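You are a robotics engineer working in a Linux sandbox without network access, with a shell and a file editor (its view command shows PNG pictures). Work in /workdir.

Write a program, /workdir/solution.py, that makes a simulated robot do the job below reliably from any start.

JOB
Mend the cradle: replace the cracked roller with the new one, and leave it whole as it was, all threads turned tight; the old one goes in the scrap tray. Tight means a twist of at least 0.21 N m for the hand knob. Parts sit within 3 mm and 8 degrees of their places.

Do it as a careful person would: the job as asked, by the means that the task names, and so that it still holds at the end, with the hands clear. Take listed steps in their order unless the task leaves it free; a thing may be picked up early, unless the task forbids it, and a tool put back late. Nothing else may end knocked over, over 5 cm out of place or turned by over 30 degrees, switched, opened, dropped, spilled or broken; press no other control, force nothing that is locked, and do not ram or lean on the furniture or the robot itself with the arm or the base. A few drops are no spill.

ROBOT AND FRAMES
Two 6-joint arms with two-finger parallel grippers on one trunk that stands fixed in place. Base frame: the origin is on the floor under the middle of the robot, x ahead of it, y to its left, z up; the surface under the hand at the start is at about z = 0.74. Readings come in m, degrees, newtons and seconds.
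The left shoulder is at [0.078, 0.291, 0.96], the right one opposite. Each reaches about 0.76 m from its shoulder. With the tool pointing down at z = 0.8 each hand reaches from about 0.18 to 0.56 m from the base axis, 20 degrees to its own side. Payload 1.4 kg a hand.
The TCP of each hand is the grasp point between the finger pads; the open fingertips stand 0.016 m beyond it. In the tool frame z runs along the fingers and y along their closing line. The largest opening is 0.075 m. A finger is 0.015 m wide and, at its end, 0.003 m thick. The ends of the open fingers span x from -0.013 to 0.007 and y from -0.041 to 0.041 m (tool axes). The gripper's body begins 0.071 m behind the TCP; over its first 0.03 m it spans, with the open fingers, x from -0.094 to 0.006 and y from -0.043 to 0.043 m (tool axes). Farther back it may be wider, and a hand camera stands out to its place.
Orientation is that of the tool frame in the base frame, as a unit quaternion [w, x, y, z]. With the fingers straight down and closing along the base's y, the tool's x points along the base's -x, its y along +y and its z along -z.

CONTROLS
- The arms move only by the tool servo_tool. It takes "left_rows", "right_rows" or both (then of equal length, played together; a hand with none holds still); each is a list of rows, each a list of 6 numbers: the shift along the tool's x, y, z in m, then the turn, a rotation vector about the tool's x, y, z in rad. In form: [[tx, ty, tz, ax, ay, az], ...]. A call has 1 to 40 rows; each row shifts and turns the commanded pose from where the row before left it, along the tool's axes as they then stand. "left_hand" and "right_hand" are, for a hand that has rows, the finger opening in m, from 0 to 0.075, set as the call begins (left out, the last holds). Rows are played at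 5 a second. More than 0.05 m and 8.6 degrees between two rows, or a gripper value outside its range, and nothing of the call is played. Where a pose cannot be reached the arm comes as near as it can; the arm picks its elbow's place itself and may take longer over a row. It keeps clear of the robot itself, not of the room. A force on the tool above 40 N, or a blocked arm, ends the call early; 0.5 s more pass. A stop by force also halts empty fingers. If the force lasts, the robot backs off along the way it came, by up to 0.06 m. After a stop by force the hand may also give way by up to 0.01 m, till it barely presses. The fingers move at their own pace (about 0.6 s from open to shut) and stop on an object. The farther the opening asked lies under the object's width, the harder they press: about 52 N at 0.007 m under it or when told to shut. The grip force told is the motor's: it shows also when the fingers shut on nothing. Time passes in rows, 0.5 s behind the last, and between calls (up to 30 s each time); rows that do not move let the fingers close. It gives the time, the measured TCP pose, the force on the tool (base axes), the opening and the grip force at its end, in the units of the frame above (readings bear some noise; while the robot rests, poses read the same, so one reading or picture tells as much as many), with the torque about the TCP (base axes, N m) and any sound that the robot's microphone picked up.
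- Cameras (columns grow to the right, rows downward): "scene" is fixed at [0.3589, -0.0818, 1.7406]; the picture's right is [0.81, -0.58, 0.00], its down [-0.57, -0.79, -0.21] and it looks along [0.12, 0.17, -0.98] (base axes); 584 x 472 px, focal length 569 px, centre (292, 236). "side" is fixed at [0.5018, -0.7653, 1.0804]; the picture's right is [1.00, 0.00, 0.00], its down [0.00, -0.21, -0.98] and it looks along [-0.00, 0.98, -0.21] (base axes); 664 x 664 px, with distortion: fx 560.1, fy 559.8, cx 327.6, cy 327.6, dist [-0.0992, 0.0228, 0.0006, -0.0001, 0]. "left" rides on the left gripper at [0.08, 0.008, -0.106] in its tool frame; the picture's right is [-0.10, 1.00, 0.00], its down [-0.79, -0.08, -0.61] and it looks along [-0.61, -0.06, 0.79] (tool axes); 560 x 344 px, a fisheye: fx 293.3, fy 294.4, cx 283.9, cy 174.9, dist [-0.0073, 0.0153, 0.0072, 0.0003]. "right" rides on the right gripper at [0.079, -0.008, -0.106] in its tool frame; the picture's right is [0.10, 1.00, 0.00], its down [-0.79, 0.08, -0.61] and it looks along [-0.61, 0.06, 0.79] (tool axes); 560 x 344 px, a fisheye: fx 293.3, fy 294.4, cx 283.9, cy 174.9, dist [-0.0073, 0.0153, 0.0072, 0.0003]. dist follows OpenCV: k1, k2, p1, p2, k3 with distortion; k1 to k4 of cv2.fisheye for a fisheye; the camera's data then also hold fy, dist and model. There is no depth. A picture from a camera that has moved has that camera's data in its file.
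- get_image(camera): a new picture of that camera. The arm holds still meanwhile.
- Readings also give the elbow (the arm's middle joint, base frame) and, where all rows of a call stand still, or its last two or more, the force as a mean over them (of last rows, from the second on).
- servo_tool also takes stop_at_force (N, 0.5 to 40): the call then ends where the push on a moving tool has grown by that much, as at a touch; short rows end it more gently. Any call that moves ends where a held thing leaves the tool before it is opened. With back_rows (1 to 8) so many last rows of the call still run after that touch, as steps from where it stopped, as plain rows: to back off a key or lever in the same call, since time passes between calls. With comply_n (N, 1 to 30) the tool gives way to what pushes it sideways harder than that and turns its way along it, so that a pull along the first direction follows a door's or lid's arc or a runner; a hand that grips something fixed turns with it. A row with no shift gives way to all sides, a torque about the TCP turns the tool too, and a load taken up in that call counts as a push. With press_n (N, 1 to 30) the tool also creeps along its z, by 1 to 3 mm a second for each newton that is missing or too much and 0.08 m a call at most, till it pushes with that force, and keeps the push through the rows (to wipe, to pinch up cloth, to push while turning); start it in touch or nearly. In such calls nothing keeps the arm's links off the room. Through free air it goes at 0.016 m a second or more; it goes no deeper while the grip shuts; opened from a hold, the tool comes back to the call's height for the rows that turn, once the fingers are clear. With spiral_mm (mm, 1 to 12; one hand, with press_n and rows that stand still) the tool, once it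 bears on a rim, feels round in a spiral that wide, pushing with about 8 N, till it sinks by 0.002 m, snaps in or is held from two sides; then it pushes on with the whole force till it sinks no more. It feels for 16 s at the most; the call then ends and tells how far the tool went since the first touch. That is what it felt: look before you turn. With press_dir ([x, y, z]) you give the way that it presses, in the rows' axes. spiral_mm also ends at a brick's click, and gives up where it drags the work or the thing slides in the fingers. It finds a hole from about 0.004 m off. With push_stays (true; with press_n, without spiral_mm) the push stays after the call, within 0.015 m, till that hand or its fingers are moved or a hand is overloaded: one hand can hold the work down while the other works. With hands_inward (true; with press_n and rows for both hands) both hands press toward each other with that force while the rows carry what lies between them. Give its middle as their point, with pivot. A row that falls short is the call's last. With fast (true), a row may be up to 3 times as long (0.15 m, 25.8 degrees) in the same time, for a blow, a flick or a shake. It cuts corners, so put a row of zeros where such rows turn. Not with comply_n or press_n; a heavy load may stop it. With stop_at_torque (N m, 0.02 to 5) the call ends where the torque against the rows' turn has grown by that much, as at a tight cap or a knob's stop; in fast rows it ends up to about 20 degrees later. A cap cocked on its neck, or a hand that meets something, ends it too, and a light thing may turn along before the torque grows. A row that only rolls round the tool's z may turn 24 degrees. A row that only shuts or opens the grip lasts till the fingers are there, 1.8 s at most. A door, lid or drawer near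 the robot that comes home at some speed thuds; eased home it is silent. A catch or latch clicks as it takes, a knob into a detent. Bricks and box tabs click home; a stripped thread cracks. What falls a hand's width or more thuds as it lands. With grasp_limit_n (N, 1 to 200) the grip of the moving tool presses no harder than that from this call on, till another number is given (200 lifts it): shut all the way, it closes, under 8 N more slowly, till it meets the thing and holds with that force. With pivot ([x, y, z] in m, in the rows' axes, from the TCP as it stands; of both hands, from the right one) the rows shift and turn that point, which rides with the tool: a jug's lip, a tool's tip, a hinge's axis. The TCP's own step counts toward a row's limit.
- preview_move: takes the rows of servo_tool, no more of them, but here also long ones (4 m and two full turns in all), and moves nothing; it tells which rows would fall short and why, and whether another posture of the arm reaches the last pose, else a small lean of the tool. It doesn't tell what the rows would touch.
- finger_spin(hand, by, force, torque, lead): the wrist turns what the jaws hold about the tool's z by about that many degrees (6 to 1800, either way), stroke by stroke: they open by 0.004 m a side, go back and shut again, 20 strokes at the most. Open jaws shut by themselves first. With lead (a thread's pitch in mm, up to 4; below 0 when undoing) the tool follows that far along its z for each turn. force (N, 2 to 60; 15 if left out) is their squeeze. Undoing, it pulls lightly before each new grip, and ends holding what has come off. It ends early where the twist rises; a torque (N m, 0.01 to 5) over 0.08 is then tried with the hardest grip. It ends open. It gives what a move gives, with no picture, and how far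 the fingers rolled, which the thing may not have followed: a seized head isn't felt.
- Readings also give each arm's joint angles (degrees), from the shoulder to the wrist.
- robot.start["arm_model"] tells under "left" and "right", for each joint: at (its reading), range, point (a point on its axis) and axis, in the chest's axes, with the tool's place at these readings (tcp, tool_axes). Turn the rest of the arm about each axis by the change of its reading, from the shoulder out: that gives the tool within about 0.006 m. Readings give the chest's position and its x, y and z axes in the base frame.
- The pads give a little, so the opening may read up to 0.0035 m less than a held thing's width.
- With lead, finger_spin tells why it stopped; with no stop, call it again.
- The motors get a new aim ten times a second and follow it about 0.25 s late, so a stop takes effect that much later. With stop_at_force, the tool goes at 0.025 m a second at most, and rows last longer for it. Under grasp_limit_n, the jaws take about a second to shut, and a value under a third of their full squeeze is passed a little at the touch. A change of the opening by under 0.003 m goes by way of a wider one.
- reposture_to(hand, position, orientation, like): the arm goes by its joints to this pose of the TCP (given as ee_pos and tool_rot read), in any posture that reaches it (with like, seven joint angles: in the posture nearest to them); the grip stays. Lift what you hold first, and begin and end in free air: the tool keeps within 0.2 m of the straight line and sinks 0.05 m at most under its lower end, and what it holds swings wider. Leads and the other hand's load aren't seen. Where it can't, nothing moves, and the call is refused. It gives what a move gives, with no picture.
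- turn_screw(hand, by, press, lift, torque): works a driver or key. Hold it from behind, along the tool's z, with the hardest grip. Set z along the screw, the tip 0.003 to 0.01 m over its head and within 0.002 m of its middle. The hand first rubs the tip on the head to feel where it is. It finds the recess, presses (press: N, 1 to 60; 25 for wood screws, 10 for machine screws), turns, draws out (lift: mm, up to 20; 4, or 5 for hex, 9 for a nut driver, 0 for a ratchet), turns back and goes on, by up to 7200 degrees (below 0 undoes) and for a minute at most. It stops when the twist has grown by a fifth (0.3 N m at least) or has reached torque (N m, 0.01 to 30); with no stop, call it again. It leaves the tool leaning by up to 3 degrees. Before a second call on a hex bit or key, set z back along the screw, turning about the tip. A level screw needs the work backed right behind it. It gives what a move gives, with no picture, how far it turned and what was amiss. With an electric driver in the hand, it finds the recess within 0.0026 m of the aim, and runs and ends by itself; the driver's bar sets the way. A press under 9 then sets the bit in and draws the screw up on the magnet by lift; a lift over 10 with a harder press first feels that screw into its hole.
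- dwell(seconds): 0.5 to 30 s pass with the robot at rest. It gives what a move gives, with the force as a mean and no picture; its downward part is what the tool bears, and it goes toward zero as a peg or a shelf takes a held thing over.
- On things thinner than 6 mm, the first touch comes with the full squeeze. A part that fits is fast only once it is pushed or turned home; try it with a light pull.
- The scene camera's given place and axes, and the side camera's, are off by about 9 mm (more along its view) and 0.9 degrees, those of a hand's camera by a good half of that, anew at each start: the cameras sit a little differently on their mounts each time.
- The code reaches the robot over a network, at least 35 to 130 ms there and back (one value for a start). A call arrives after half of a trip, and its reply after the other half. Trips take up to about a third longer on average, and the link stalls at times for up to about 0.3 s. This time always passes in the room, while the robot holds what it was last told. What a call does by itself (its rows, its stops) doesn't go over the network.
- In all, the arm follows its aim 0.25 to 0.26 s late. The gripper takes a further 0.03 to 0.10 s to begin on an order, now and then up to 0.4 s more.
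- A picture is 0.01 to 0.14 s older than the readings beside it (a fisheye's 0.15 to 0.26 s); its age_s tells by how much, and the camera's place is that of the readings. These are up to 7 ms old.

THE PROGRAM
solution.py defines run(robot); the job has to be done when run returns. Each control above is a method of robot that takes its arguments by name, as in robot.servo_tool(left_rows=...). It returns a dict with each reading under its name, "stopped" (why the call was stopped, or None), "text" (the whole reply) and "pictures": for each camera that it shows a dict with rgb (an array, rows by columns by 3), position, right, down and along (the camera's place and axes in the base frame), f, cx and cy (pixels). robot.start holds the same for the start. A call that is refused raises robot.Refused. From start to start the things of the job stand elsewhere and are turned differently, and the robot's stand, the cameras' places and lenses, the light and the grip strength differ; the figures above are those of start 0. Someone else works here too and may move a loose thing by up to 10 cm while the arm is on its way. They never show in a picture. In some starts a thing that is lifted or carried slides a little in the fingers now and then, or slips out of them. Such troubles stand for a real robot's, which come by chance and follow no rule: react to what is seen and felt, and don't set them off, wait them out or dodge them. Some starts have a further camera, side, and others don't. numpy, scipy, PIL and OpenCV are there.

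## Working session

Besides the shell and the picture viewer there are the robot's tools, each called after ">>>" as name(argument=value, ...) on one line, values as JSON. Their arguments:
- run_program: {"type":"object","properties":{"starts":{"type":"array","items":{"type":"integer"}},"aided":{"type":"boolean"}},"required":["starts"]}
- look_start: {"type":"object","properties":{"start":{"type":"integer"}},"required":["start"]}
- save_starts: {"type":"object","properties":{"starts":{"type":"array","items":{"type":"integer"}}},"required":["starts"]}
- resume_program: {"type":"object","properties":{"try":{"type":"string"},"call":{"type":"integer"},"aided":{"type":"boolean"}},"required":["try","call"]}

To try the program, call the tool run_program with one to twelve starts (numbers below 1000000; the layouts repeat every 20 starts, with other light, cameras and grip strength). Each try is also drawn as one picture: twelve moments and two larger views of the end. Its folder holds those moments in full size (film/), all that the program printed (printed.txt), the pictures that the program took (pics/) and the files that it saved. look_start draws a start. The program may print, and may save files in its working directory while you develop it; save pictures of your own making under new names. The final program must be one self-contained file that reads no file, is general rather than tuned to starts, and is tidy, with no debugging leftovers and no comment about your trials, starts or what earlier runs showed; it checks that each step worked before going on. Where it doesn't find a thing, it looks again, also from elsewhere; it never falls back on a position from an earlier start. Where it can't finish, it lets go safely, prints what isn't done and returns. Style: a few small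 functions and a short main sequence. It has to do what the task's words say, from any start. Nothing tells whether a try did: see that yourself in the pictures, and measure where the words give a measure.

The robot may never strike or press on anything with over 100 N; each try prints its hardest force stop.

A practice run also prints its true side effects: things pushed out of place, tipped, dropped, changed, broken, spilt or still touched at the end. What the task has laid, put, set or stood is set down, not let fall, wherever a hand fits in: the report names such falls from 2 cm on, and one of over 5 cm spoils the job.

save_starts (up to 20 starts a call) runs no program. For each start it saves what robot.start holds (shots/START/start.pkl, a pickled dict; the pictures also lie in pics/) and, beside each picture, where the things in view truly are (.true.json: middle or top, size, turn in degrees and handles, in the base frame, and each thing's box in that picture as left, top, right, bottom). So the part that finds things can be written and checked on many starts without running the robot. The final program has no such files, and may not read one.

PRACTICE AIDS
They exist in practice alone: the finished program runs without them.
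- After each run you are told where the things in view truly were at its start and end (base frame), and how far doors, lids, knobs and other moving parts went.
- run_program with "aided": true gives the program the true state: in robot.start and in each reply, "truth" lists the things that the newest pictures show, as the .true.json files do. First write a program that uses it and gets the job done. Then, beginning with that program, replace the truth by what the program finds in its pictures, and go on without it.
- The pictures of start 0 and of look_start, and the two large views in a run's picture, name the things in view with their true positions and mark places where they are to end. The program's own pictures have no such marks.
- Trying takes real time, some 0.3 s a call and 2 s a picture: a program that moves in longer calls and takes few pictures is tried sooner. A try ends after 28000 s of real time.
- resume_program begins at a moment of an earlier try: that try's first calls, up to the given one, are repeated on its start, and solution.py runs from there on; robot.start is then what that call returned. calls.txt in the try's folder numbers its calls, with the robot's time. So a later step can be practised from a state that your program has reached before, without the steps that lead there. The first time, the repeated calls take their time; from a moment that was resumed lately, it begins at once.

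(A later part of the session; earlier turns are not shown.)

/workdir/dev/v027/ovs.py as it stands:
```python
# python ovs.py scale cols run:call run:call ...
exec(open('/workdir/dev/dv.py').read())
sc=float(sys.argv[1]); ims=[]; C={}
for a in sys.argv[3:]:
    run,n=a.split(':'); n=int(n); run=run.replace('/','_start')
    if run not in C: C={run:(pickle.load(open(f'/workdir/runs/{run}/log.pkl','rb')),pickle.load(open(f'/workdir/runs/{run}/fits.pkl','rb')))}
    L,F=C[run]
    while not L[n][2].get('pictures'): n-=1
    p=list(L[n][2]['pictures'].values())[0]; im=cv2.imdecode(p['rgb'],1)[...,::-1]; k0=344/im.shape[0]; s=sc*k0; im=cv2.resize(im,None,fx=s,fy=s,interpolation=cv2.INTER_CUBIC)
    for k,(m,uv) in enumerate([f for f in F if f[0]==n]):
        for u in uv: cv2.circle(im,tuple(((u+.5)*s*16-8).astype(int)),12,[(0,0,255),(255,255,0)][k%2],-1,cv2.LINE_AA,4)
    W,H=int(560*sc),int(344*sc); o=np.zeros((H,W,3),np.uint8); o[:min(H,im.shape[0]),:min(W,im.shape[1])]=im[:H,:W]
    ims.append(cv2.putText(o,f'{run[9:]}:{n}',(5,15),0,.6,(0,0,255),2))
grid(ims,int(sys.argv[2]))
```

```bash
cd /workdir/dev && python ovs.py 1.4 2 029/111:452 029/111:455 029/111:497 029/111:501; cat eye.py; ./nn.sh 029/111 0 330 "land|sink|travel|STOP|arrived|risen" 200 | head -70
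```

```text
# ------------------------------------------------------------------ the cameras

def picture(robot, camera):
    return robot.get_image(camera=camera)["pictures"][camera]


def hand_picture(arm):
    arm.still()
    return picture(arm.robot, arm.side)


def hand_view(arm, shot, tool):
    """The view of a hand's camera, with the tool at this pose."""
    view = View(shot)
    view.pose, view.hiding = tool @ inverse(arm.mount), placed(tool, fingers(arm.width) + [Part(PALM, np.eye(4))])
    return view


def find_mount(arm, shots):
    """The tool's pose in its camera's frame, from the fingers: they alone stay dark in all the pictures."""
    view = View({**shots[-1], "rgb": np.max([shot["rgb"] for shot in shots], axis=0)})
    doubt = (0.005, 0.005, 0.005, 0.35, 0.35, 0.35)
    return inverse(view.pose) @ fit(view, arm.reading, fingers(arm.width, "dark"), doubt, span=18).pose


def fit_joints(arm, sightings):
    """Set the joints' offsets and the arm's base so that each posture gives the tool pose that was seen in it;
    returns the worst miss that is left."""
    postures, tools = (np.array(x) for x in zip(*sightings))
    scale = np.r_[[0.05] * 6, 0.02, 0.02, 0.005]

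    def misses(x):
        arm.true.rest, arm.true.base = arm.told.rest + (x * scale)[:6], shift(*(x * scale)[6:])
        return arm.true.linearise(tools, postures)[0] / np.repeat([0.0007, 0.004], 3)

    best = optimize.least_squares(lambda x: np.r_[misses(x).ravel(), x], np.zeros(9), loss="soft_l1", f_scale=2)
    return abs(misses(best.x)).max()


def sight(view, expected, parts, doubt, guesses=(), span=0):
    """The best fit of a model; where it is poor, the guesses are tried too. A lone knob's lobes may stand anyhow."""
    def best(T, *searches):
        return max((fit(view, T, [replace(part, at=part.at @ yawed(phase)) for part in parts], doubt, span, reaches)
                    for phase in ((0, 20, 40) if parts[0].shape is LOBES else (0,)) for reaches in searches), key=Fit.share)

    first = best(expected, WIDE) if span else best(expected, NARROW, WIDE)
    others = [best(expected @ guess, WIDE) for guess in guesses if first.share() < 0.8]
    return max([first, *others], key=lambda found: found.share() + 0.08 * (found is first))


def sight_aslant(view, frame):
    """Search a picture for a fallen frame, in all the ways that it may lean: its rims are edges, its face is plain."""
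    pixel = np.linalg.norm((frame.at - view.pose)[:3, 3]) / view.focal[0]
    edge = np.clip(1 - ndimage.distance_transform_edt(~view.mask("any")) * pixel / 0.004, 0, 1).astype(np.float32)
    rims = np.array([along_edges(np.pad(rectangle(*half)[[0, 1, 2, 3, 0]] / half, ((0, 0), (0, 1))), 0.3)[0] * [*half, 0] + 0.006 * UP
                     for half in ((0.114, 0.08), (0.1, 0.0707), (0.0858, 0.0613))])
    shifts, tries = GRID[::2, ::2][around(frame.at, 0.11)[::2, ::2]] + TABLE * UP, []
    for angle, lean in product(heading(frame.at[:, 0]) + np.arange(-30, 31, 5), leanings()):
        points = apply(inverse(view.pose), apply(yawed(angle) @ lean, rims.reshape(-1, 3)) + shifts[:, None])
        scores = np.nan_to_num(view.sample(edge, points), nan=0.4).reshape(len(shifts), 3, -1).mean(2) @ [1, -1, 1]
        tries.append((scores.max(), shift(*shifts[np.argmax(scores)]) @ yawed(angle) @ lean))
    return max((fit(view, T, frame.parts, (0.008, 0.008, 0.008, 6, 6, 4), reaches=np.array([7, 5, 4, 3, 2, 2]))
                for _, T in sorted(tries, key=lambda each: -each[0])[:30]), key=lambda found: found.share() - 40 / (sum(found.seen) + 1))


def check_grip(arm, thing):
    if not thing.width[0] < arm.width < thing.width[1]:
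        raise Trouble(f"the fingers are not on the {thing.name}")


def track(view, arm, load):
    """Correct the pose of a thing in the fingers, where it may have slid or swivelled. Of a knob, only a shift
    across the line of sight shows clearly, and nothing against a dark ground."""
    check_grip(arm, load)
    axes, doubt, slides = np.eye(4), (0.003, 0.0007, 0.003, 2, 4, 1), [
        pose((x, 0, z), (0, np.radians(angle), 0))
        for x, z, angle in product((0, -0.008, 0.008), (0, 0.006), (0, -8, 8, -16, 16, -26, 26))]
    if load.parts[0].shape is LOBES:
        axes, doubt, slides = shift(z=0.012) @ rolled(-34), (0.003, 0.0007, 0.0003, 0.5, 0.5, 0.5), ()
    found = sight(view, arm.pose @ axes, placed(inverse(axes) @ load.at, load.parts), doubt, slides)
    say("   hand", load.name, "%.2f" % found.share(), sum(found.seen), err(inverse(arm.pose) @ found.pose @ inverse(axes), np.eye(4)))  #D
    shot(view, found)  #D
    if found.share() > (0.3 if slides else 0.55):
        load.at = inverse(arm.pose) @ found.pose @ inverse(axes) @ load.at
    elif slides:
        raise Trouble(f"the {load.name} has slid in the fingers")
[0] STEP get_ready
[7] find cradle 0.03 1.83 z 0 | truth-me [-4. -5.] yaw -0 foot 0.740 tilt 0
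[7] find scrap tray 0.03 1.55 z 0 
[7] find new roller 0.03 1.78 z 24 | truth-me [-5. -4.] yaw 0 foot 0.739 tilt 3
[38] cal 0.92 [-15.76 1.76 7.14 0.5 2.21 0.73]
[38] cal 0.91 [-0.27 3.24 -2.28 0.12 -0.08 -0.06]
[38] cal 0.89 [ 3.84 4.76 2.68 0.49 -0.3 0.18]
[38] cal 0.91 [ 2.72 4.33 -0.27 0.45 -0.7 0.49]
[38] cal 0.85 [-3.31 -7.51 0.34 -0.53 0.09 0.18]
[38] cal 0.93 [ 2.05 -8.65 0.33 -0.48 -0.45 -0.1 ]
[38] calib left 6 5.6 [ 1.11 -1.97 2.34 1.62 0.02 2.04] [-8.61 -2.39 -2.78]
[43] sync0 [-2.1 1.5 -1. 0.24 0.1 0.09]
[45] sync [ 6.9 4.9 -6.1 0.74 -0.75 -0.02]
[76] cal 0.93 [ 9.28 13.04 8.41 2.04 -3.07 3. ]
[76] cal 0.82 [-4.27 -2.1 0.46 -0.51 0.39 0.01]
[76] cal 0.88 [-1.28 1.12 -0.02 0.03 0.25 0.22]
[76] cal 0.94 [ 0.48 -0.48 -0.79 -0.04 -0.06 0.19]
[76] cal 0.92 [-0.23 -0.14 -2.07 -0.16 -0.15 -0.07]
[76] cal 0.91 [-0.02 -0.28 -0.05 -0.16 -0.38 -0.12]
[76] calib right 6 2.4 [-0.34 -1.1 1.46 -3.85 -0.61 -3.43] [13.25 -0.61 -1.28]
[76] STEP draw_tray_out
[76] STEP keep_room
[80] sync0 [-0.2 4.1 1.6 0.59 0.19 -0. ]
[105] plan put the keeper frame aside 3.9
[105] STEP lay_out
[105] direct 1.5
[105] STEP unscrew
[105] plan turn the hand knob 7.2
[105] strokes right 40 -5.0 55.0
[113] look cradle 0.88 251 [ 1. -0.07 -0.35 -0.13 -0.19 -0.3 ]
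[117] look cradle 0.84 258 [-0.11 0.89 -0.14 0.15 -0.04 -0.08]
[127] stroke 0.0302 [ 0.36 1.93 0.37 -0.04 -0.25 -0.56] true [ 0.2 -0.4 0. ] yaw 59 tilt 0
[134] stroke 0.0305 [-0.8 0.05 -1.87 -0.63 0.12 -0.93] true [ 0.2 -0.4 0. ] yaw -61 tilt 0
[141] stroke 0.0288 [-0.16 0.86 -2.39 -0.67 0.01 -0.42] true [ 0.2 -0.4 1. ] yaw -1 tilt 0
[150] stroke 0.0305 [ 0.8 2.01 1.01 -0.09 -0.34 -0.85] true [ 0.2 -0.4 1. ] yaw 58 tilt 0
[157] stroke 0.0301 [ 0.77 2.43 1.1 -0.42 -0.64 0.04] true [ 0.2 -0.4 1. ] yaw -60 tilt 0
[164] stroke 0.0289 [-0.72 0.07 -3.19 -0.85 0.13 -0.16] true [ 0.2 -0.4 1. ] yaw -1 tilt 0
[171] stroke 0.0306 [ 0.15 1.31 -1.27 -0.39 0.22 -0.45] true [ 0.2 -0.4 1. ] yaw 59 tilt 0
[178] stroke 0.0306 [-0.81 -0.51 -3.65 -0.83 0.01 -0.88] true [ 0.2 -0.4 2. ] yaw -61 tilt 0
[185] stroke 0.0282 [ 1.53 3.31 1.64 0.16 -0.36 -0.21] true [ 0.2 -0.4 2. ] yaw -1 tilt 0
[192] stroke 0.0304 [ 0.92 2.19 1.23 -0.05 -0.21 -0.71] true [ 0.2 -0.4 2. ] yaw 58 tilt 0
[199] stroke 0.0304 [ 0.68 2.43 0.54 -0.12 -0.6 -0.74] true [ 0.2 -0.4 2. ] yaw -62 tilt 0
[206] stroke 0.0288 [ 0.69 1.89 -1.49 -0.12 -0.36 -0.67] true [ 0.2 -0.4 2. ] yaw -1 tilt 0
[214] stroke 0.0305 [-0.74 0.01 -4.58 -0.81 -0.16 -0.4 ] true [ 0.2 -0.4 3. ] yaw 59 tilt 0
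[221] stroke 0.0304 [ 0.38 1.43 -2.33 -0. -0.3 -1.18] true [ 0.2 -0.4 3. ] yaw -61 tilt 0
[229] stroke 0.0283 [ 0.74 1.96 0.62 -0.03 0.04 -0.63] true [ 0.2 -0.4 3. ] yaw -1 tilt 0
[236] stroke 0.0304 [ 0.76 1.69 -3.83 -0.46 -0.32 -0.01] true [ 0.2 -0.4 3. ] yaw 59 tilt 0
[243] stroke 0.0303 [ 0.05 1.29 -0.51 -0.21 -0.32 -0.46] true [ 0.2 -0.4 4. ] yaw -60 tilt 0
[250] stroke 0.0288 [ 0.01 1.22 -2.4 -0.27 0.05 -0.73] true [ 0.2 -0.4 4. ] yaw -1 tilt 0
[258] stroke 0.0304 [-0.27 0.35 -2.29 -0.81 -0.01 -0.41] true [ 0.2 -0.4 4. ] yaw 59 tilt 0
[265] stroke 0.0302 [ 0.38 1.24 2.98 -0.05 -0.41 -0.97] true [ 0.2 -0.4 4. ] yaw -60 tilt 0
[272] stroke 0.029 [ 0.96 2.46 -1.52 -0.07 -0.49 -0.93] true [ 0.2 -0.4 4. ] yaw -1 tilt 0
[279] stroke 0.0305 [ 0.79 1.87 1.58 -0.23 -0.28 -0.76] true [ 0.2 -0.4 5. ] yaw 60 tilt 0
[287] stroke 0.0302 [ 0.66 2.03 0.92 -0.25 -0.41 -0.17] true [ 0.2 -0.4 5. ] yaw -59 tilt 0
[294] stroke 0.0291 [ 0.14 1.13 -3.35 -0.49 -0.08 -0.72] true [ 0.2 -0.4 5. ] yaw 0 tilt 0
[300] stroke 0.0301 [ 1.28 2.74 0.87 0.11 -0.16 -0.89] true [ 0.2 -0.4 5. ] yaw 59 tilt 0
[308] stroke 0.0303 [ 0.7 1.94 0.14 -0.13 -0.47 -0.75] true [ 0.2 -0.4 5. ] yaw -61 tilt 0
[316] stroke 0.0289 [-0.36 0.95 -4.7 -0.43 0.04 -0.41] true [ 0.2 -0.4 6. ] yaw -1 tilt 0
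[324] stroke 0.0303 [ 0.84 2.24 -0.36 0.1 -0.5 -0.89] true [ 0.2 -0.4 6. ] yaw 58 tilt 0
```

View /workdir/v/a.png

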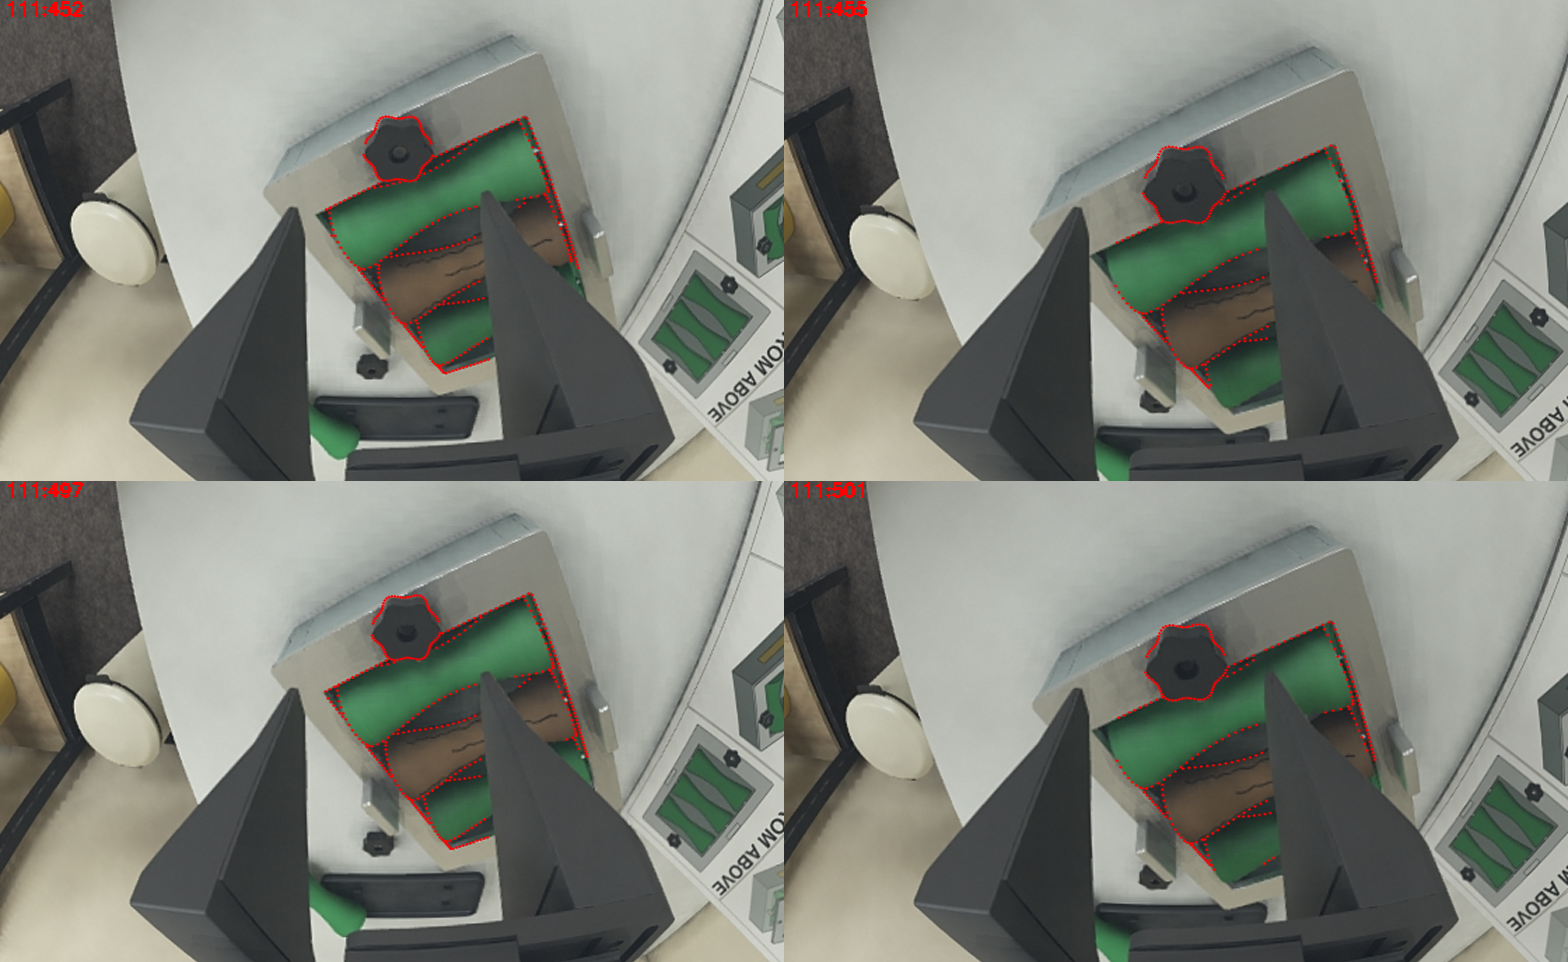

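```bash
cd /workdir/dev && cat hb.py rec.py; cat m1.py | head -40; echo ----; cat m2.py | head -40; cat fitting.py
```

```text
# bench state of a run at a call, with the run's own code
from hz import *
import numpy as np,os
os.chdir('/tmp')
def state(run,upto):
    run=run.replace('/','_start')
    g=boot(f'/workdir/runs/{run}/solution.py'); B=[]
    init=g.Bench.__init__
    def new(s,r): init(s,r); B.append(s)
    g.Bench.__init__=new
    replay(g,run,upto); return g,B[0]

import pickle, glob, os
np.set_printoptions(precision=2, suppress=True, linewidth=200)
REPLAY = None
class Rec:
    def __init__(s, robot):
        s.robot = robot; s.start = robot.start; s.Refused = robot.Refused; s.notes = []; s.truth = {}; s.t = 0; s.n = 0; s.old = []
        if REPLAY:
            s.old = pickle.load(open(f"/workdir/runs/{REPLAY[0]}/log.pkl", "rb"))[:REPLAY[1] + 1]; s.start = s.old[0][2]
        s.log = [("start", {}, s.start)]
        s.take(s.start)
    def take(s, r):
        s.t = r.get("time_s", s.t)
        if "truth" in r: s.truth = r["truth"]
        if "left_ee_pos" in r: s.last = r
    def __getattr__(s, name):
        def call(**kw):
            s.n += 1
            if s.n < len(s.old):
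                n0, kw0, r2 = s.old[s.n]; assert n0 == name, f"replay differs at {s.n}: {n0} {name}"
                s.log.append(s.old[s.n]); r = dict(r2)
                if r.get("pictures"): r["pictures"] = {c: {**p, "rgb": cv2.imdecode(p["rgb"], 1)} for c, p in r["pictures"].items()}
                s.take(r); return r
            r = getattr(s.robot, name)(**kw); s.take(r)
            r2 = dict(r)
            if r.get("pictures"):
                r2["pictures"] = {c: {**p, "rgb": cv2.imencode(".png", p["rgb"], [cv2.IMWRITE_PNG_COMPRESSION, 1])[1]} for c, p in r["pictures"].items()}
            s.log.append((name, kw, r2))
            if r.get("stopped"): s.say("STOP", r["stopped"])
            return r
        return call
    def say(s, *a):
        s.notes.append(f"[{s.n} {s.t:.0f}s] " + " ".join(str(x) for x in a))
    def dump(s):
        pickle.dump(s.log, open("log.pkl", "wb")); pickle.dump(FITS, open("fits.pkl", "wb")); open("notes.txt", "w").write("\n".join(s.notes) + "\n")
def things(R, name): return [t for t in R.truth if t["name"] == name]
def err(A, B): return np.r_[(A[:3, 3] - B[:3, 3]) * 1000, np.degrees(rotvec(A @ inverse(B)))]
def true_of(bench, thing, T=None):
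    names = {"cradle": "roller cradle", "new roller": "roller"}
    c = things(REC, names.get(thing.name, thing.name))
    if not c: return None
    T = thing.pose if T is None else T
    return min(c, key=lambda t: np.linalg.norm(np.array(t["centre"]) - T[:3, 3]))
def versus(bench, thing, T=None):
    T = thing.pose if T is None else T
    t = true_of(bench, thing, T)
    if t is None: return ""
    return "| truth-me %s yaw %.0f foot %.3f tilt %s" % (((np.array(t["centre"][:2]) - T[:2, 3]) * 1000).round(), (t["yaw"] - heading(T[:, 1]) + 180) % 180 - 90, t["foot_top_z"][0], t["tilt"])
def in_cradle(bench, thing):
    t, c = true_of(bench, thing), true_of(bench, bench.cradle)
    if t is None or c is None: return ""
    yaw = c["yaw"] + 180 * round((heading(bench.cradle.at[:, 0]) - c["yaw"]) / 180)
    p = apply(inverse(shift(*c["centre"][:2], TABLE) @ yawed(yaw) @ bench.seats[thing]), t["centre"]) - [0, 0, {"hand knob": .008, "keeper frame": .015}.get(thing.name, 0)]
    return "%s yaw %.0f tilt %s" % ((p * 1000).round(1), (t["yaw"] - c["yaw"] + 90) % 180 - 90, t["tilt"])
FITS = []
def shot(view, found):
    parts = placed(inverse(view.pose) @ found.pose, found.parts); hiding = placed(inverse(view.pose), view.hiding)
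    uv = [view.pixels(visible_outline(view, p, parts + list(hiding))[0]) for p in parts if p.paint]
    FITS.append((REC.n, np.vstack(uv).astype(np.float32)))
def run(robot):
    global say, REC
    R = REC = Rec(robot); say = R.say
    try: job(R)
    except Exception:
        import traceback; R.say(traceback.format_exc()); print(traceback.format_exc().split("\n")[-2][-120:])
    R.dump()
exec(open('/workdir/dev/ih.py').read())
class No:
    start=None
    class Refused(Exception): pass
os.chdir('/tmp')
REPLAY=(sys.argv[1],10**6); D=[]
_f=Arm.follow; B=[]
_i=Bench.__init__
def init(s,r): _i(s,r); B.append(s)
Bench.__init__=init
def follow(s,postures,**k):
    _f(s,postures,**k); r=REC.last
    l=B[0].held(s); free=len(postures)>=6 and np.allclose(postures[-1],postures[-2]) and not s.stopped
    rates=s.told.linearise(np.eye(4),s.q)[1]
    D.append(dict(n=REC.n,side=s.side,q=s.q,lag=s.aim-s.q,rates=rates,W=np.r_[r[s.side+'_wrist_force'],r[s.side+'_wrist_torque']],load=l[0].name if l else None,
      arm=(s.pose@l[0].at)[:3,3]-s.pose[:3,3] if l else np.zeros(3),land=free and abs(np.degrees(postures[-1]-postures[-5])[0]-.4)<.01,dirn=np.sign(postures[-1]-postures[max(-5,-len(postures))]),lead=s.lead,stopped=s.stopped,open=s.opening))
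Arm.follow=follow
run(No()); pickle.dump(D,open(f'/workdir/runs/{sys.argv[1]}/mech.pkl','wb'))
----
import pickle,numpy as np
np.set_printoptions(precision=2,suppress=True,linewidth=200)
for r in (10,4,6,16):
    D=pickle.load(open(f'/workdir/runs/012_start{r}/mech.pkl','rb'))
    for side in ('left','right'):
        d=[x for x in D if x['side']==side and not x['stopped']]
        if len(d)<40: continue
        tau=-np.array([x['rates']@x['W'] for x in d]); lag=np.array([x['lag'] for x in d])
        K=[np.polyfit(lag[:,j],tau[:,j],1) for j in range(6)]
        print(r,side,len(d),'K',np.array(K)[:,0],'res',np.array([np.std(tau[:,j]-np.polyval(K[j],lag[:,j])) for j in range(6)]))
        for load in (None,'hand knob','new roller','cracked roller','keeper frame'):
            e=[x for x in d if x['load']==load and x['land']]
            if len(e)>1:
                ex=np.array([x['lag']-x['dirn']*x['lead'] for x in e]); g=np.array([x['rates']@np.r_[0,0,9.81,np.cross(x['arm'],[0,0,9.81])] for x in e])
                print('    ',load,len(e),'extra deg',np.degrees(np.median(ex,0)),'sd',np.degrees(ex.std(0)),'g/kg',np.median(g,0))

# ------------------------------------------------------------------ pictures and outline fitting

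WIDE, NARROW = (10, 7, 5, 3, 2, 2), (4, 3, 2, 2)    # how many pixels off an edge is looked for, round by round


@dataclass
class Part:
    """A shape at its place in a model. paint names the channel in which it stands out (None: it only hides
    others); play is how far it may lie from that place (m, m, m, degrees, degrees, degrees). A part that is
    not solid hides nothing."""
    shape: object
    at: np.ndarray
    paint: str = None
    play: tuple = (0, 0, 0, 0, 0, 0)
    solid: bool = True


def placed(T, parts, **changes):
    return [replace(part, at=T @ part.at, **changes) for part in parts]


class View:
    """A picture: its lens, the camera's pose, white-balanced channels and the parts that stand in the way."""

    def __init__(self, picture):
        self.pose, self.hiding = shift(*picture["position"]), []
        self.pose[:3, :3] = Rotation.from_matrix(np.c_[picture["right"], picture["down"], picture["along"]]).as_matrix()
        self.focal = np.array([picture["f"], picture.get("fy", picture["f"])])
        self.centre = np.array([picture["cx"], picture["cy"]])
        self.fisheye = np.r_[picture["dist"][::-1], 1] if picture.get("model") == "fisheye" else None
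        self.rgb = cv2.GaussianBlur(picture["rgb"].astype(np.float32), (0, 0), 0.8)
        value = self.rgb.max(2)
        pale = (value >= np.percentile(value, 55)) & (np.ptp(self.rgb, axis=2) < 0.25 * value)
        self.rgb /= np.median(self.rgb[pale], axis=0) if pale.sum() > 1000 else np.percentile(value, 80)
        r, g, b = np.moveaxis(self.rgb, -1, 0)
        self.channels = {"dark": -self.rgb.max(2), "light": self.rgb.min(2), "any": self.rgb.mean(2),
                         "green": 2 * g - r - b, "brown": 2 * np.minimum(r - g, g - b), "red": 2 * r - g - b}

    def mask(self, paint):
        """Which pixels have this paint; "any" stands for those on an edge."""
        r, g, b = np.moveaxis(self.rgb / (self.rgb.max(2, keepdims=True) + 0.05), -1, 0)
        if paint == "any":
            slopes = np.gradient(np.log(cv2.GaussianBlur(self.rgb, (0, 0), 0.8) + 0.1), axis=(0, 1))
            return np.hypot(*slopes).max(2) > 0.016
        reddish = g - b < 0.35 * (r - g)
        return {"green": g - np.maximum(r, b) > 0.15, "red": (r - g > 0.18) & reddish,
                "brown": (r - b > 0.17) & (r - g > 0.09) & ~reddish, "dark": self.rgb.max(2) < 0.62}[paint]

    def pixels(self, points):
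        """Pixel of each point of the camera's frame."""
        off = np.linalg.norm(points[..., :2], axis=-1, keepdims=True) + 1e-12
        angle = np.arctan2(off, points[..., 2:]).clip(0, 1.45)
        spread = np.tan(angle) if self.fisheye is None else angle * np.polyval(self.fisheye, angle ** 2)
        return points[..., :2] / off * spread * self.focal + self.centre

    def sample(self, image, points):
        """The image's values at a 2D array of points of the camera's frame; NaN outside the picture."""
        uv = self.pixels(points).astype(np.float32)
        return cv2.remap(image, uv, None, cv2.INTER_LINEAR, borderValue=(np.nan,) * 4)

    def edges(self, paint, points, normals, reach):
        """How many pixels outward of each outline point an edge lies, and how much it counts (0 to 1)."""
        steps = np.arange(-reach - 1.5, reach + 1.6, 0.5)
        pixel = np.linalg.norm(points, axis=1) / self.focal[0]
        profile = self.sample(self.channels[paint], points[:, None] + normals[:, None] * np.outer(pixel, steps)[..., None])
        drop = np.nan_to_num(profile[:, :-2] - profile[:, 2:])
        drop = 3 * abs(drop) if paint == "any" else drop
        best = np.argmax((drop * np.exp(-0.5 * (steps[1:-1] / reach) ** 2))[:, 1:-1], axis=1) + 1
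        a, b, c = (drop[np.arange(len(points)), best + i] for i in (-1, 0, 1))
        fine = np.clip(0.5 * (a - c) / np.minimum(a - 2 * b + c, -1e-6), -1, 1)
        return steps[best + 1] + 0.5 * fine, np.clip((b - 0.015) / 0.06, 0, 1)


def visible_outline(view, part, others):
    """The outline points of a part (camera frame) that are in the picture and hidden by nothing."""
    points, normals = part.shape.outline(inverse(part.at)[:3, 3])
    points, normals = apply(part.at, points), normals @ part.at[:3, :3].T
    uv = view.pixels(points)
    seen = (uv > 4).all(1) & (uv < np.array(view.rgb.shape[1::-1]) - 5).all(1)
    points, normals = points[seen], normals[seen]
    seen = np.ones(len(points), bool)
    for other in others:
        back = inverse(other.at)
        for side in () if not other.solid else (1,) if other is part else (1, -1):
            probe = points + side * 0.0012 * normals - 0.003 * unit(points)
            seen &= ~hides(other.shape, apply(back, probe), back[:3, 3])
    return points[seen], normals[seen]


def coarse_turn(view, parts, hiding, span):
    """The turn of the camera, up to span pixels, that best lays the parts' outlines on their colours."""
    grid = np.mgrid[-span:span + 1:3, -span:span + 1:3].reshape(2, -1).T
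    score = -0.002 * np.linalg.norm(grid, axis=1)
    for part in parts:
        if part.paint not in (None, "any"):
            points, normals = visible_outline(view, part, parts + hiding)
            across = normals * np.linalg.norm(points, axis=1, keepdims=True) * 3 / view.focal[0]
            if len(points):
                inner, outer = (cv2.remap(view.channels[part.paint], (view.pixels(points + s * across) + grid[:, None])
                                          .astype(np.float32), None, cv2.INTER_LINEAR, borderValue=np.nan) for s in (-1, 1))
                score += np.nan_to_num(inner - outer).clip(-0.25, 0.25).sum(1)
    du, dv = grid[np.argmax(score)] / view.focal
    return pose(turn=(-dv, du, 0))


def twist_rows(T, points, normals):
    """How the outline moves outward for a small shift and turn along the axes of T."""
    return np.c_[normals @ T[:3, :3], np.cross(points - T[:3, 3], normals) @ T[:3, :3]]


def as_radians(play):
    return np.r_[play[:3], np.radians(play[3:])]


@dataclass
class Fit:
    pose: np.ndarray    # of the model
    parts: list         # with their places in the model as found
    match: list         # for each part, the share of its visible outline that lies on an edge
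    seen: list          # for each part, the number of visible outline points

    def share(self):
        return np.dot(self.match, self.seen) / max(sum(self.seen), 40)


def fit(view, expected, parts, doubt, span=0, reaches=WIDE):
    """Lay a model's outline on the picture's edges, about as far as doubt from its expected pose."""
    start, hiding = inverse(view.pose) @ expected, placed(inverse(view.pose), view.hiding)
    scale = np.concatenate([as_radians(doubt)] + [as_radians(part.play) for part in parts])
    x = np.zeros(len(scale))
    if span:
        moved = inverse(start) @ coarse_turn(view, placed(start, parts), hiding, span) @ start
        x[:6] = np.r_[moved[:3, 3], rotvec(moved)] / np.where(scale[:6] > 0, scale[:6], np.inf)

    def posed():
        twists = (x * scale).reshape(-1, 2, 3)
        return start @ pose(*twists[0]), [replace(p, at=p.at @ pose(*t)) for p, t in zip(parts, twists[1:])]

    for reach in reaches:
        T, now = posed()
        in_camera = placed(T, now)
        rows, gaps, weights, match, seen = [np.zeros((0, len(x)))], [[]], [[]], [0.0] * len(parts), [0] * len(parts)
        for i, part in enumerate(in_camera):
            points, normals = visible_outline(view, part, in_camera + hiding) if part.paint else ((), ())
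            if len(points):
                gap, weight = view.edges(part.paint, points, normals, reach)
                row = np.zeros((len(points), len(x)))
                row[:, :6] = twist_rows(T, points, normals)
                row[:, 6 * i + 6:6 * i + 12] = twist_rows(part.at, points, normals)
                rows.append(row * scale * view.focal[0] / np.linalg.norm(points, axis=1, keepdims=True))
                gaps.append(gap)
                weights.append(weight)
                match[i], seen[i] = np.mean((abs(gap) < 1.3) & (weight > 0.15)), len(points)
        rows, gaps, weights = np.vstack(rows), np.concatenate(gaps), np.concatenate(weights)
        step = np.zeros(len(x))
        for width in (reach, reach / 2, reach / 3, reach / 4):
            w = weights / (1 + ((gaps - rows @ step) / width) ** 2) ** 2 / (0.5 * reach) ** 2
            step = np.linalg.solve(rows.T * w @ rows + np.eye(len(x)), rows.T * w @ gaps - x)
        x += step
    T, now = posed()
    return Fit(view.pose @ T, now, match, seen)
```

```bash
cd /workdir/runs && grep -h "calib" 02[4-9]_*/notes.txt | awk '{print $5}' | sort -n | tr '\n' ' '; echo; grep "calib" 02[4-9]_*/notes.txt | awk '$5>4' | cut -c1-150; cat /workdir/dev/shapes.py /workdir/dev/chain.py
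```

```text
4 5 5 6 6 6 6 6 6 6 6 6 6 6 6 6 6 6 6 6 6 6 6 6 6 6 6 6 6 6 6 6 6 6 6 6 6 6 6 6 6 6 6 6 6 6 6 6 6 6 6 6 6 6 6 6 6 6 6 6 6 6 6 6 6 6 6 6 
026_start202/notes.txt:[40 69s] calib left 6 2.9 [0.66 0.37 3.05 2.05 2.06 0.95] [-28.7   -0.75 -14.94]
026_start202/notes.txt:[77 129s] calib right 6 2.1 [-0.58 -0.17 -0.23 -1.83 -0.58 -0.17] [ 4.77 -9.67 -0.35]
026_start215/notes.txt:[39 70s] calib left 6 2.2 [ 0.8  -0.4  -0.05 -1.79  1.08 -3.5 ] [-5.89 14.43 -1.32]
026_start215/notes.txt:[73 128s] calib right 6 2.8 [-0.18 -0.07 -0.01  3.17 -0.64 -1.96] [-23.51  10.58   2.36]
026_start216/notes.txt:[40 65s] calib right 6 2.3 [-0.42  0.43 -0.85  1.84  1.88  2.64] [-19.82 -10.04   2.62]
026_start22/notes.txt:[42 72s] calib left 6 2.4 [0.55 0.57 2.27 2.66 2.03 1.01] [-23.08   6.04 -13.59]
026_start22/notes.txt:[79 133s] calib right 6 3.7 [-0.55 -0.34  0.08 -2.34 -0.58 -0.13] [ 9.04 -2.11 -0.07]
026_start37/notes.txt:[41 74s] calib left 6 1.6 [ 0.48  0.18 -0.57 -1.16 -0.25 -5.21] [-8.87  0.01 -2.11]
026_start37/notes.txt:[76 134s] calib right 6 1.8 [-0.58 -0.62 -0.26 -0.63 -1.01  2.45] [-4.99 -1.84  3.79]
026_start46/notes.txt:[41 69s] calib left 6 2.0 [-0.14 -0.65 -0.47  0.33 -1.68  2.33] [-7.47  0.87  0.8 ]
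026_start46/notes.txt:[77 127s] calib right 6 1.7 [ 0.28  0.28 -1.11  0.28  0.72 -2.1 ] [-3.78 -0.74  2.96]
027_start202/notes.txt:[41 71s] calib left 6 2.3 [0.71 0.44 2.71 2.29 2.07 1.  ] [-28.67  -1.48 -14.03]
027_start202/notes.txt:[78 131s] calib right 6 2.6 [-0.55 -0.25 -0.23 -1.74 -0.51 -0.08] [ 4.62 -9.88  0.12]
027_start215/notes.txt:[37 68s] calib left 6 1.4 [ 0.85 -0.44 -0.06 -1.67  1.09 -3.42] [-6.5  14.22 -1.05]
027_start215/notes.txt:[72 128s] calib right 6 3.0 [-0.2  -0.07 -0.03  3.2  -0.62 -1.95] [-23.35  10.2    2.55]
027_start216/notes.txt:[42 68s] calib right 6 2.0 [-0.52  0.48 -0.73  1.7   1.93  2.62] [-20.14 -10.74   1.81]
027_start242/notes.txt:[40 74s] calib left 6 3.3 [1.1  0.61 1.78 2.92 2.11 1.51] [-21.6   1.1 -10.8]
027_start242/notes.txt:[74 134s] calib right 6 3.0 [-0.79 -0.5   0.48 -2.07 -0.86 -0.32] [11.53 -5.72 -0.83]
027_start37/notes.txt:[41 74s] calib left 6 1.4 [ 0.46  0.42 -0.81 -1.15 -0.27 -5.24] [-8.52 -0.15 -3.07]
027_start37/notes.txt:[77 136s] calib right 6 1.8 [-0.64 -0.4  -0.41 -0.65 -0.97  2.41] [-4.17 -2.08  2.91]
027_start46/notes.txt:[39 68s] calib left 6 2.1 [ 0.04 -0.74 -0.22  0.1  -1.62  2.49] [-8.89 -0.36  0.53]
027_start46/notes.txt:[73 124s] calib right 6 1.4 [ 0.21  0.34 -1.26  0.42  0.65 -2.11] [-3.52 -0.54  3.37]
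028_start100/notes.txt:[37 69s] calib left 6 2.2 [ 0.   -0.57  1.31 -4.1  -1.66  5.91] [16.82 -7.96 -7.22]
028_start100/notes.txt:[73 130s] calib right 6 2.0 [-0.69 -0.77  0.83 -1.43 -2.75  1.46] [12.28 -2.06  0.17]
028_start102/notes.txt:[39 72s] calib left 6 2.6 [ 0.36 -0.02  2.2   3.12  1.88  0.62] [-6.76 10.96 -8.68]
028_start102/notes.txt:[75 136s] calib right 6 2.4 [-0.34 -0.65  0.19 -1.87 -0.62 -0.19] [22.92  1.3   1.03]
028_start103/notes.txt:[38 69s] calib left 6 3.6 [-0.6  -0.4   1.01 -4.57 -1.54 -1.68] [-8.15 -9.7  -6.52]
028_start103/notes.txt:[71 127s] calib right 6 2.5 [ 0.74 -0.24  0.59  2.05 -1.24  1.67] [-39.36  -3.79   1.59]
028_start105/notes.txt:[38 65s] calib left 6 2.3 [ 0.54  0.11 -0.24 -1.5  -0.15 -0.01] [ 5.01 11.05 -0.56]
028_start105/notes.txt:[72 123s] calib right 6 3.2 [-0.1   0.14 -0.75  1.96  0.07  0.73] [-5.24 10.71 -1.  ]
028_start106/notes.txt:[39 66s] calib left 6 1.8 [-0.04 -0.73  0.17 -0.53 -1.42  2.53] [21.79 -8.9  -0.7 ]
028_start106/notes.txt:[75 125s] calib right 6 2.0 [ 0.43  0.38 -0.95  0.    0.91 -2.15] [24.66 -8.83  1.92]
028_start109/notes.txt:[39 68s] calib left 6 1.6 [-0.21  0.54 -0.22  1.42 -0.03 -4.59] [-6.27  2.03 -3.72]
028_start109/notes.txt:[73 124s] calib right 6 2.6 [ 0.56 -0.35 -0.38 -0.49  0.25  2.41] [ 0.21 -1.12  0.91]
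028_start112/notes.txt:[39 71s] calib left 6 2.5 [-0.46 -0.92  1.49 -4.14  0.27  4.93] [-2.58 11.07 -3.66]
028_start112/notes.txt:[75 131s] calib right 6 2.2 [ 1.69 -0.38  0.    1.02  1.58  0.27] [-29.25  10.97   2.24]
028_start114/notes.txt:[35 66s] calib left 5 1.7 [ 1.18 -1.27  1.5  -0.12  0.77  0.94] [-11.65  -8.93  -0.2 ]
028_start114/notes.txt:[72 132s] calib right 6 3.5 [-0.48  0.66 -1.58 -4.76  0.07  2.82] [28.78 -7.59 -1.55]
028_start115/notes.txt:[43 75s] calib left 6 2.1 [ 1.1  -0.26 -0.36 -1.66  1.31 -3.11] [ 3.97 -2.45 -0.54]
028_start115/notes.txt:[80 136s] calib right 6 1.4 [-0.42  0.01 -0.21  3.27 -0.57 -1.75] [-10.19  -6.32   2.26]
028_start116/notes.txt:[41 64s] calib right 6 1.7 [-0.29  0.5  -1.05  2.08  1.75  2.72] [-1.06  7.92  3.45]
028_start117/notes.txt:[39 70s] calib left 6 1.8 [ 0.32 -0.06 -0.22 -1.15  0.24 -4.55] [12.39 11.06 -1.89]
028_start117/notes.txt:[76 132s] calib right 6 2.5 [-0.36 -0.37 -0.1  -0.83 -0.81  3.36] [13.9   7.44  1.69]
028_start118/notes.txt:[39 66s] calib left 6 2.8 [-0.61  1.09 -1.73  0.83 -1.12 -1.42] [ 6.99  0.95 -1.26]
028_start118/notes.txt:[74 126s] calib right 6 2.2 [ 0.29 -0.28  0.57 -1.84 -1.6   4.21] [ 3.32  4.72 -3.15]
029_start100/notes.txt:[39 71s] calib left 6 3.4 [-0.02 -0.29  1.26 -4.28 -1.69  5.87] [17.37 -8.08 -8.91]
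029_start100/notes.txt:[76 133s] calib right 6 2.1 [-0.87 -0.6   0.58 -1.31 -2.77  1.35] [13.29 -3.    0.1 ]
029_start101/notes.txt:[39 67s] calib left 6 2.1 [ 0.21 -0.21  0.35 -3.5  -2.83 -0.22] [ 20.34 -18.47  -3.42]
029_start101/notes.txt:[72 121s] calib right 6 1.7 [-0.58 -0.39  0.42  0.69  0.3   0.4 ] [ 13.14 -17.47   0.15]
029_start104/notes.txt:[41 68s] calib left 6 2.3 [ 0.69  0.94 -0.83  2.46  0.04 -3.12] [ 6.47 -6.87 -2.16]
029_start104/notes.txt:[75 127s] calib right 6 2.5 [-0.74  0.14 -0.51  2.29 -1.19  0.55] [12.04 -6.75 -0.07]
029_start106/notes.txt:[40 67s] calib left 6 1.9 [ 0.03 -0.97  0.39 -0.57 -1.47  2.5 ] [20.98 -9.06  0.43]
029_start106/notes.txt:[79 129s] calib right 6 2.0 [ 0.46  0.41 -1.15  0.18  0.95 -2.13] [24.91 -8.82  2.5 ]
029_start107/notes.txt:[40 63s] calib right 6 1.5 [-0.34  0.14 -0.65  1.9   1.67 -0.08] [ 4.86 -0.7   3.34]
029_start108/notes.txt:[39 66s] calib left 6 2.3 [-0.5  -0.34  0.67 -2.73  0.52  4.04] [ 4.23  0.58 -3.03]
029_start108/notes.txt:[74 124s] calib right 6 2.0 [ 1.22 -1.4   1.54 -3.29  0.12  1.58] [-4.32  1.3   0.22]
029_start109/notes.txt:[43 73s] calib left 6 1.6 [-0.13  0.58 -0.15  1.3   0.02 -4.47] [-6.47  1.7  -4.36]
029_start109/notes.txt:[78 130s] calib right 6 2.6 [ 0.54 -0.33 -0.34 -0.55  0.22  2.38] [ 0.13 -0.88  0.55]
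029_start110/notes.txt:[35 75s] calib left 5 1.1 [ 0.14 -1.   -0.53 -3.56 -0.85 -1.67] [21.42 -9.09  2.19]
029_start110/notes.txt:[69 139s] calib right 6 2.7 [ 0.29  0.6  -0.02 -1.57  0.84 -2.53] [ 14.71 -15.41  -1.66]
029_start111/notes.txt:[38 67s] calib left 6 5.6 [ 1.11 -1.97  2.34  1.62  0.02  2.04] [-8.61 -2.39 -2.78]
029_start111/notes.txt:[76 128s] calib right 6 2.4 [-0.34 -1.1   1.46 -3.85 -0.61 -3.43] [13.25 -0.61 -1.28]
029_start113/notes.txt:[37 61s] calib left 6 2.0 [ 0.39 -0.36  0.89 -2.81 -1.87  1.82] [-7.55 -8.68 -4.42]
029_start113/notes.txt:[76 125s] calib right 6 1.5 [-0.62  0.22  1.32  2.27  0.07  1.46] [-21.87  -6.21  -5.72]
029_start119/notes.txt:[74 127s] calib right 6 2.6 [ 0.01  0.65 -0.18  2.31  0.57  1.53] [-6.01 -4.49 -0.01]
029_start137/notes.txt:[40 70s] calib left 6 1.9 [-0.07  0.06 -0.99 -0.27  0.14 -4.48] [17.32 -1.93  0.19]
029_start137/notes.txt:[76 129s] calib right 6 2.5 [-0.14 -0.71  0.34 -1.09 -1.04  2.66] [16.09 -6.24  1.63]

# ------------------------------------------------------------------ shapes
# A shape has a bounding box, tells which points it holds, and gives its outline as seen from an eye:
# points on it, with the outward direction square to the line of sight.

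def rectangle(x, y):
    return np.array([[x, -y], [x, y], [-x, y], [-x, -y]])


def circle(radius, count=24):
    angle = np.arange(count) * 2 * np.pi / count
    return np.c_[np.cos(angle), np.sin(angle)] * np.reshape(radius, (-1, 1))


def along_edges(corners, spacing):
    """Evenly spread points on a polyline, and its direction at each."""
    points, tangents = [], []
    for a, b in zip(corners[:-1], corners[1:]):
        count = int(np.ceil(np.linalg.norm(b - a) / spacing))
        points.append(a + np.outer((np.arange(count) + 0.5) / count, b - a))
        tangents.append(np.tile(unit(b - a), (count, 1)))
    return np.vstack(points), np.vstack(tangents)


def outward(points, tangents, away, eye):
    normal = unit(np.cross(tangents, points - eye))
    return normal * np.sign((normal * away).sum(1, keepdims=True))


class Prism:
    """An upright prism. Its rim runs anticlockwise, that of a hole in it clockwise. Its outline may take in the
    whole rim of its top, and leave out that of its foot."""

    def __init__(self, rims, low, high, spacing=0.003, whole_top=False, foot=True):
        flat = np.vstack(rims)
        self.box = np.array([[*flat.min(0), low], [*flat.max(0), high]])
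        self.mask = np.zeros((2000 * np.ptp(flat, axis=0)).astype(int)[::-1] + 2, np.uint8)
        cv2.fillPoly(self.mask, [np.round((rim - flat.min(0)) * 2000).astype(np.int32) for rim in rims], 1)
        edges = [along_edges(np.pad(np.vstack([rim, rim[:1]]), ((0, 0), (0, 1))), spacing) for rim in rims]
        self.points, self.tangents = (np.vstack(x) for x in zip(*edges))
        self.caps = [(high, 1, whole_top)] + [(low, -1, False)] * foot

    def holds(self, points):
        i = np.round((points[..., :2] - self.box[0, :2]) * 2000).astype(int)
        return self.mask[i[..., 1].clip(0, self.mask.shape[0] - 1), i[..., 0].clip(0, self.mask.shape[1] - 1)] > 0

    def outline(self, eye):
        side = np.cross(self.tangents, UP)
        facing = ((eye - self.points) * side).sum(1) > 0
        found = []
        for z, cap, whole in self.caps:
            on_rim = whole | (facing != (cap * (eye[2] - z) > 0))
            points, away = self.points[on_rim] + z * UP, side[on_rim] + (0 if whole else cap * UP)
            found.append((points, outward(points, self.tangents[on_rim], away, eye)))
        return tuple(np.vstack(x) for x in zip(*found))


class Spool:
    """A roller's waisted body, about the y axis."""
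    half, end, waist = 0.0578, 0.0235, 0.0137
    box = np.array([[-end, -half, -end], [end, half, end]])

    def radius(self, y):
        u = (y / self.half) ** 2
        return self.waist + (self.end - self.waist) * u + u * (1 - u) * (0.0076 + 0.0026 * u)

    def slope(self, y):
        return (self.radius(y + 1e-5) - self.radius(y - 1e-5)) / 2e-5

    def holds(self, points):
        return np.hypot(points[..., 0], points[..., 2]) < self.radius(points[..., 1])

    def outline(self, eye):
        y = np.tile(np.linspace(-0.96, 0.96, 30) * self.half, 2)
        graze = (self.radius(y) + self.slope(y) * (eye[1] - y)) / np.hypot(eye[0], eye[2])
        angle = np.arctan2(eye[2], eye[0]) + np.repeat([1, -1], 30) * np.arccos(graze.clip(-1, 1))
        flank = np.c_[self.radius(y) * np.cos(angle), y, self.radius(y) * np.sin(angle)]
        found = [(flank[abs(graze) < 1], unit(np.c_[np.cos(angle), -self.slope(y), np.sin(angle)])[abs(graze) < 1])]
        spokes = np.insert(circle(1, 40), 1, 0, axis=1)
        for cap in (-1, 1):
            rim = spokes * self.end + [0, cap * self.half, 0]
            side = spokes - [0, self.slope(cap * self.half), 0]
            on_rim = (((eye - rim) * side).sum(1) > 0) != (cap * eye[1] > self.half)
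            normals = outward(rim, np.cross(spokes, [0, 1, 0]), side + [0, 2 * cap, 0], eye)
            found.append((rim[on_rim], normals[on_rim]))
        return tuple(np.vstack(x) for x in zip(*found))


class Finger:
    """The finger on the tool's +y (side 1) or -y side (-1); its pad lies in the plane y = 0."""
    EDGE = np.array([[-38.2, 0, -30], [-22.7, 0, -5], [-6.2, 0, 16], [5.5, 0, 16], [5.5, 2.75, 16],
                     [8.2, 5.96, -14.3], [9.3, 15.3, -40]]) / 1000

    def __init__(self, side):
        self.side = side
        self.box = np.sort([[-0.09, -0.002 * side, -0.07], [0.011, 0.034 * side, 0.018]], axis=0)

    def holds(self, points):
        x, y, z = np.moveaxis(points, -1, 0)
        return (x > 0.72 * z - 0.022) & (y * self.side < np.interp(z, [-0.06, -0.014, 0.016], [0.028, 0.008, 0.005]))

    def outline(self, eye):
        points, tangents = along_edges(self.EDGE * [1, self.side, 1], 0.0025)
        return points, unit(np.cross(tangents, points - eye)) * self.side


def hides(shape, points, eye):
    """Which of the points the shape hides from the eye."""
    ray = eye - points
    ray = np.where(abs(ray) < 1e-9, 1e-9, ray)
    walls = (shape.box[:, None] - points) / ray
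    enter, leave = walls.min(0).max(1).clip(0, None), walls.max(0).min(1).clip(None, 1)
    hidden = enter < leave
    steps = enter[hidden, None] + np.outer((leave - enter)[hidden], np.linspace(0.02, 0.98, 24))
    hidden[hidden] = shape.holds(points[hidden, None] + steps[..., None] * ray[hidden, None]).any(1)
    return hidden


# ------------------------------------------------------------------ kinematics

JOINTS = [0, 1, 3, 4, 5, 6]


class Chain:
    """An arm's kinematics, for one posture or many at once."""

    def __init__(self, start, side):
        model, chest = start["arm_model"][side], np.array(start["chest position"])
        self.rest, self.limits = np.radians(model["at"])[JOINTS], np.radians(model["range"])[JOINTS].T + [[0.07], [-0.07]]
        self.limits[0, 2] = np.radians(29)     # short of the straight elbow
        self.axes, self.points = unit(np.array(model["axis"])[JOINTS]), np.array(model["point"])[JOINTS] + chest
        self.base, self.tool = np.eye(4), pose(model["tcp"] + chest, rotvec(np.array(model["tool_axes"]).T))
        self.twists = np.zeros((6, 4, 4))
        self.twists[:, :3, :3] = np.cross(np.eye(3), self.axes[:, None])
        self.twists[:, :3, 3] = np.cross(self.points, self.axes)

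    def links(self, q):
        """The motion of each link from where it is in the model's posture."""
        angle = (q - self.rest)[..., None, None]
        turns = np.eye(4) + np.sin(angle) * self.twists + (1 - np.cos(angle)) * (self.twists @ self.twists)
        return np.stack(list(accumulate(np.moveaxis(turns, -3, 0), np.matmul, initial=self.base))[1:], axis=-3)

    def forward(self, q):
        return self.links(q)[..., 5, :, :] @ self.tool

    def azimuth(self, T):
        return heading(T[..., :3, 3] - self.points[0])

    def linearise(self, T, q):
        """What the tool is short of the pose T, as a shift and a turn, and each joint's effect on the tool."""
        links = self.links(q)
        now = links[..., 5, :, :] @ self.tool
        axes, points = (np.einsum("...jab,jb->...ja", links[..., :3, :3], v) for v in (self.axes, self.points))
        rates = np.concatenate([np.cross(axes, now[..., None, :3, 3] - points - links[..., :3, 3]), axes], axis=-1)
        return np.concatenate([(T - now)[..., :3, 3], rotvec(T @ inverse(now))], axis=-1), rates

    def step(self, T, q, damping):
        """The small change of the posture q that brings the tool nearer to the pose T."""
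        miss, rates = (x * np.repeat([1, 0.2], 3) for x in self.linearise(T, q))
        return np.linalg.solve(rates @ rates.T + damping ** 2 * np.eye(6), rates @ miss)

    def solve(self, T, q=None, beyond=0.0):
        """The postures that come nearest to the tool poses T, and whether they reach them. Out of reach, the
        orientation gives way first."""
        if q is None:
            q = np.radians([0, 40, 80, 50, 90, 0] + np.multiply.outer(self.azimuth(T), np.eye(6)[0] * self.axes[0, 2]))
        low, high = self.limits + [[-beyond], [beyond]]
        weight = np.repeat([1, 0.05], 3)
        for _ in range(14):
            miss, rates = (x * weight for x in self.linearise(T, q))
            if abs(miss).max() < 1e-6:
                break
            for _ in range(2):
                step = np.linalg.solve(rates @ np.swapaxes(rates, -1, -2) + 2e-6 * np.eye(6), rates @ miss[..., None])[..., 0]
                rates = rates * ~((q <= low) & (step < 0) | (q >= high) & (step > 0))[..., None]
            q = np.clip(q + step / np.maximum(1, abs(step).max(-1, keepdims=True) / 0.5), low, high)
        return q, abs(miss).max(-1) < 2e-4
```

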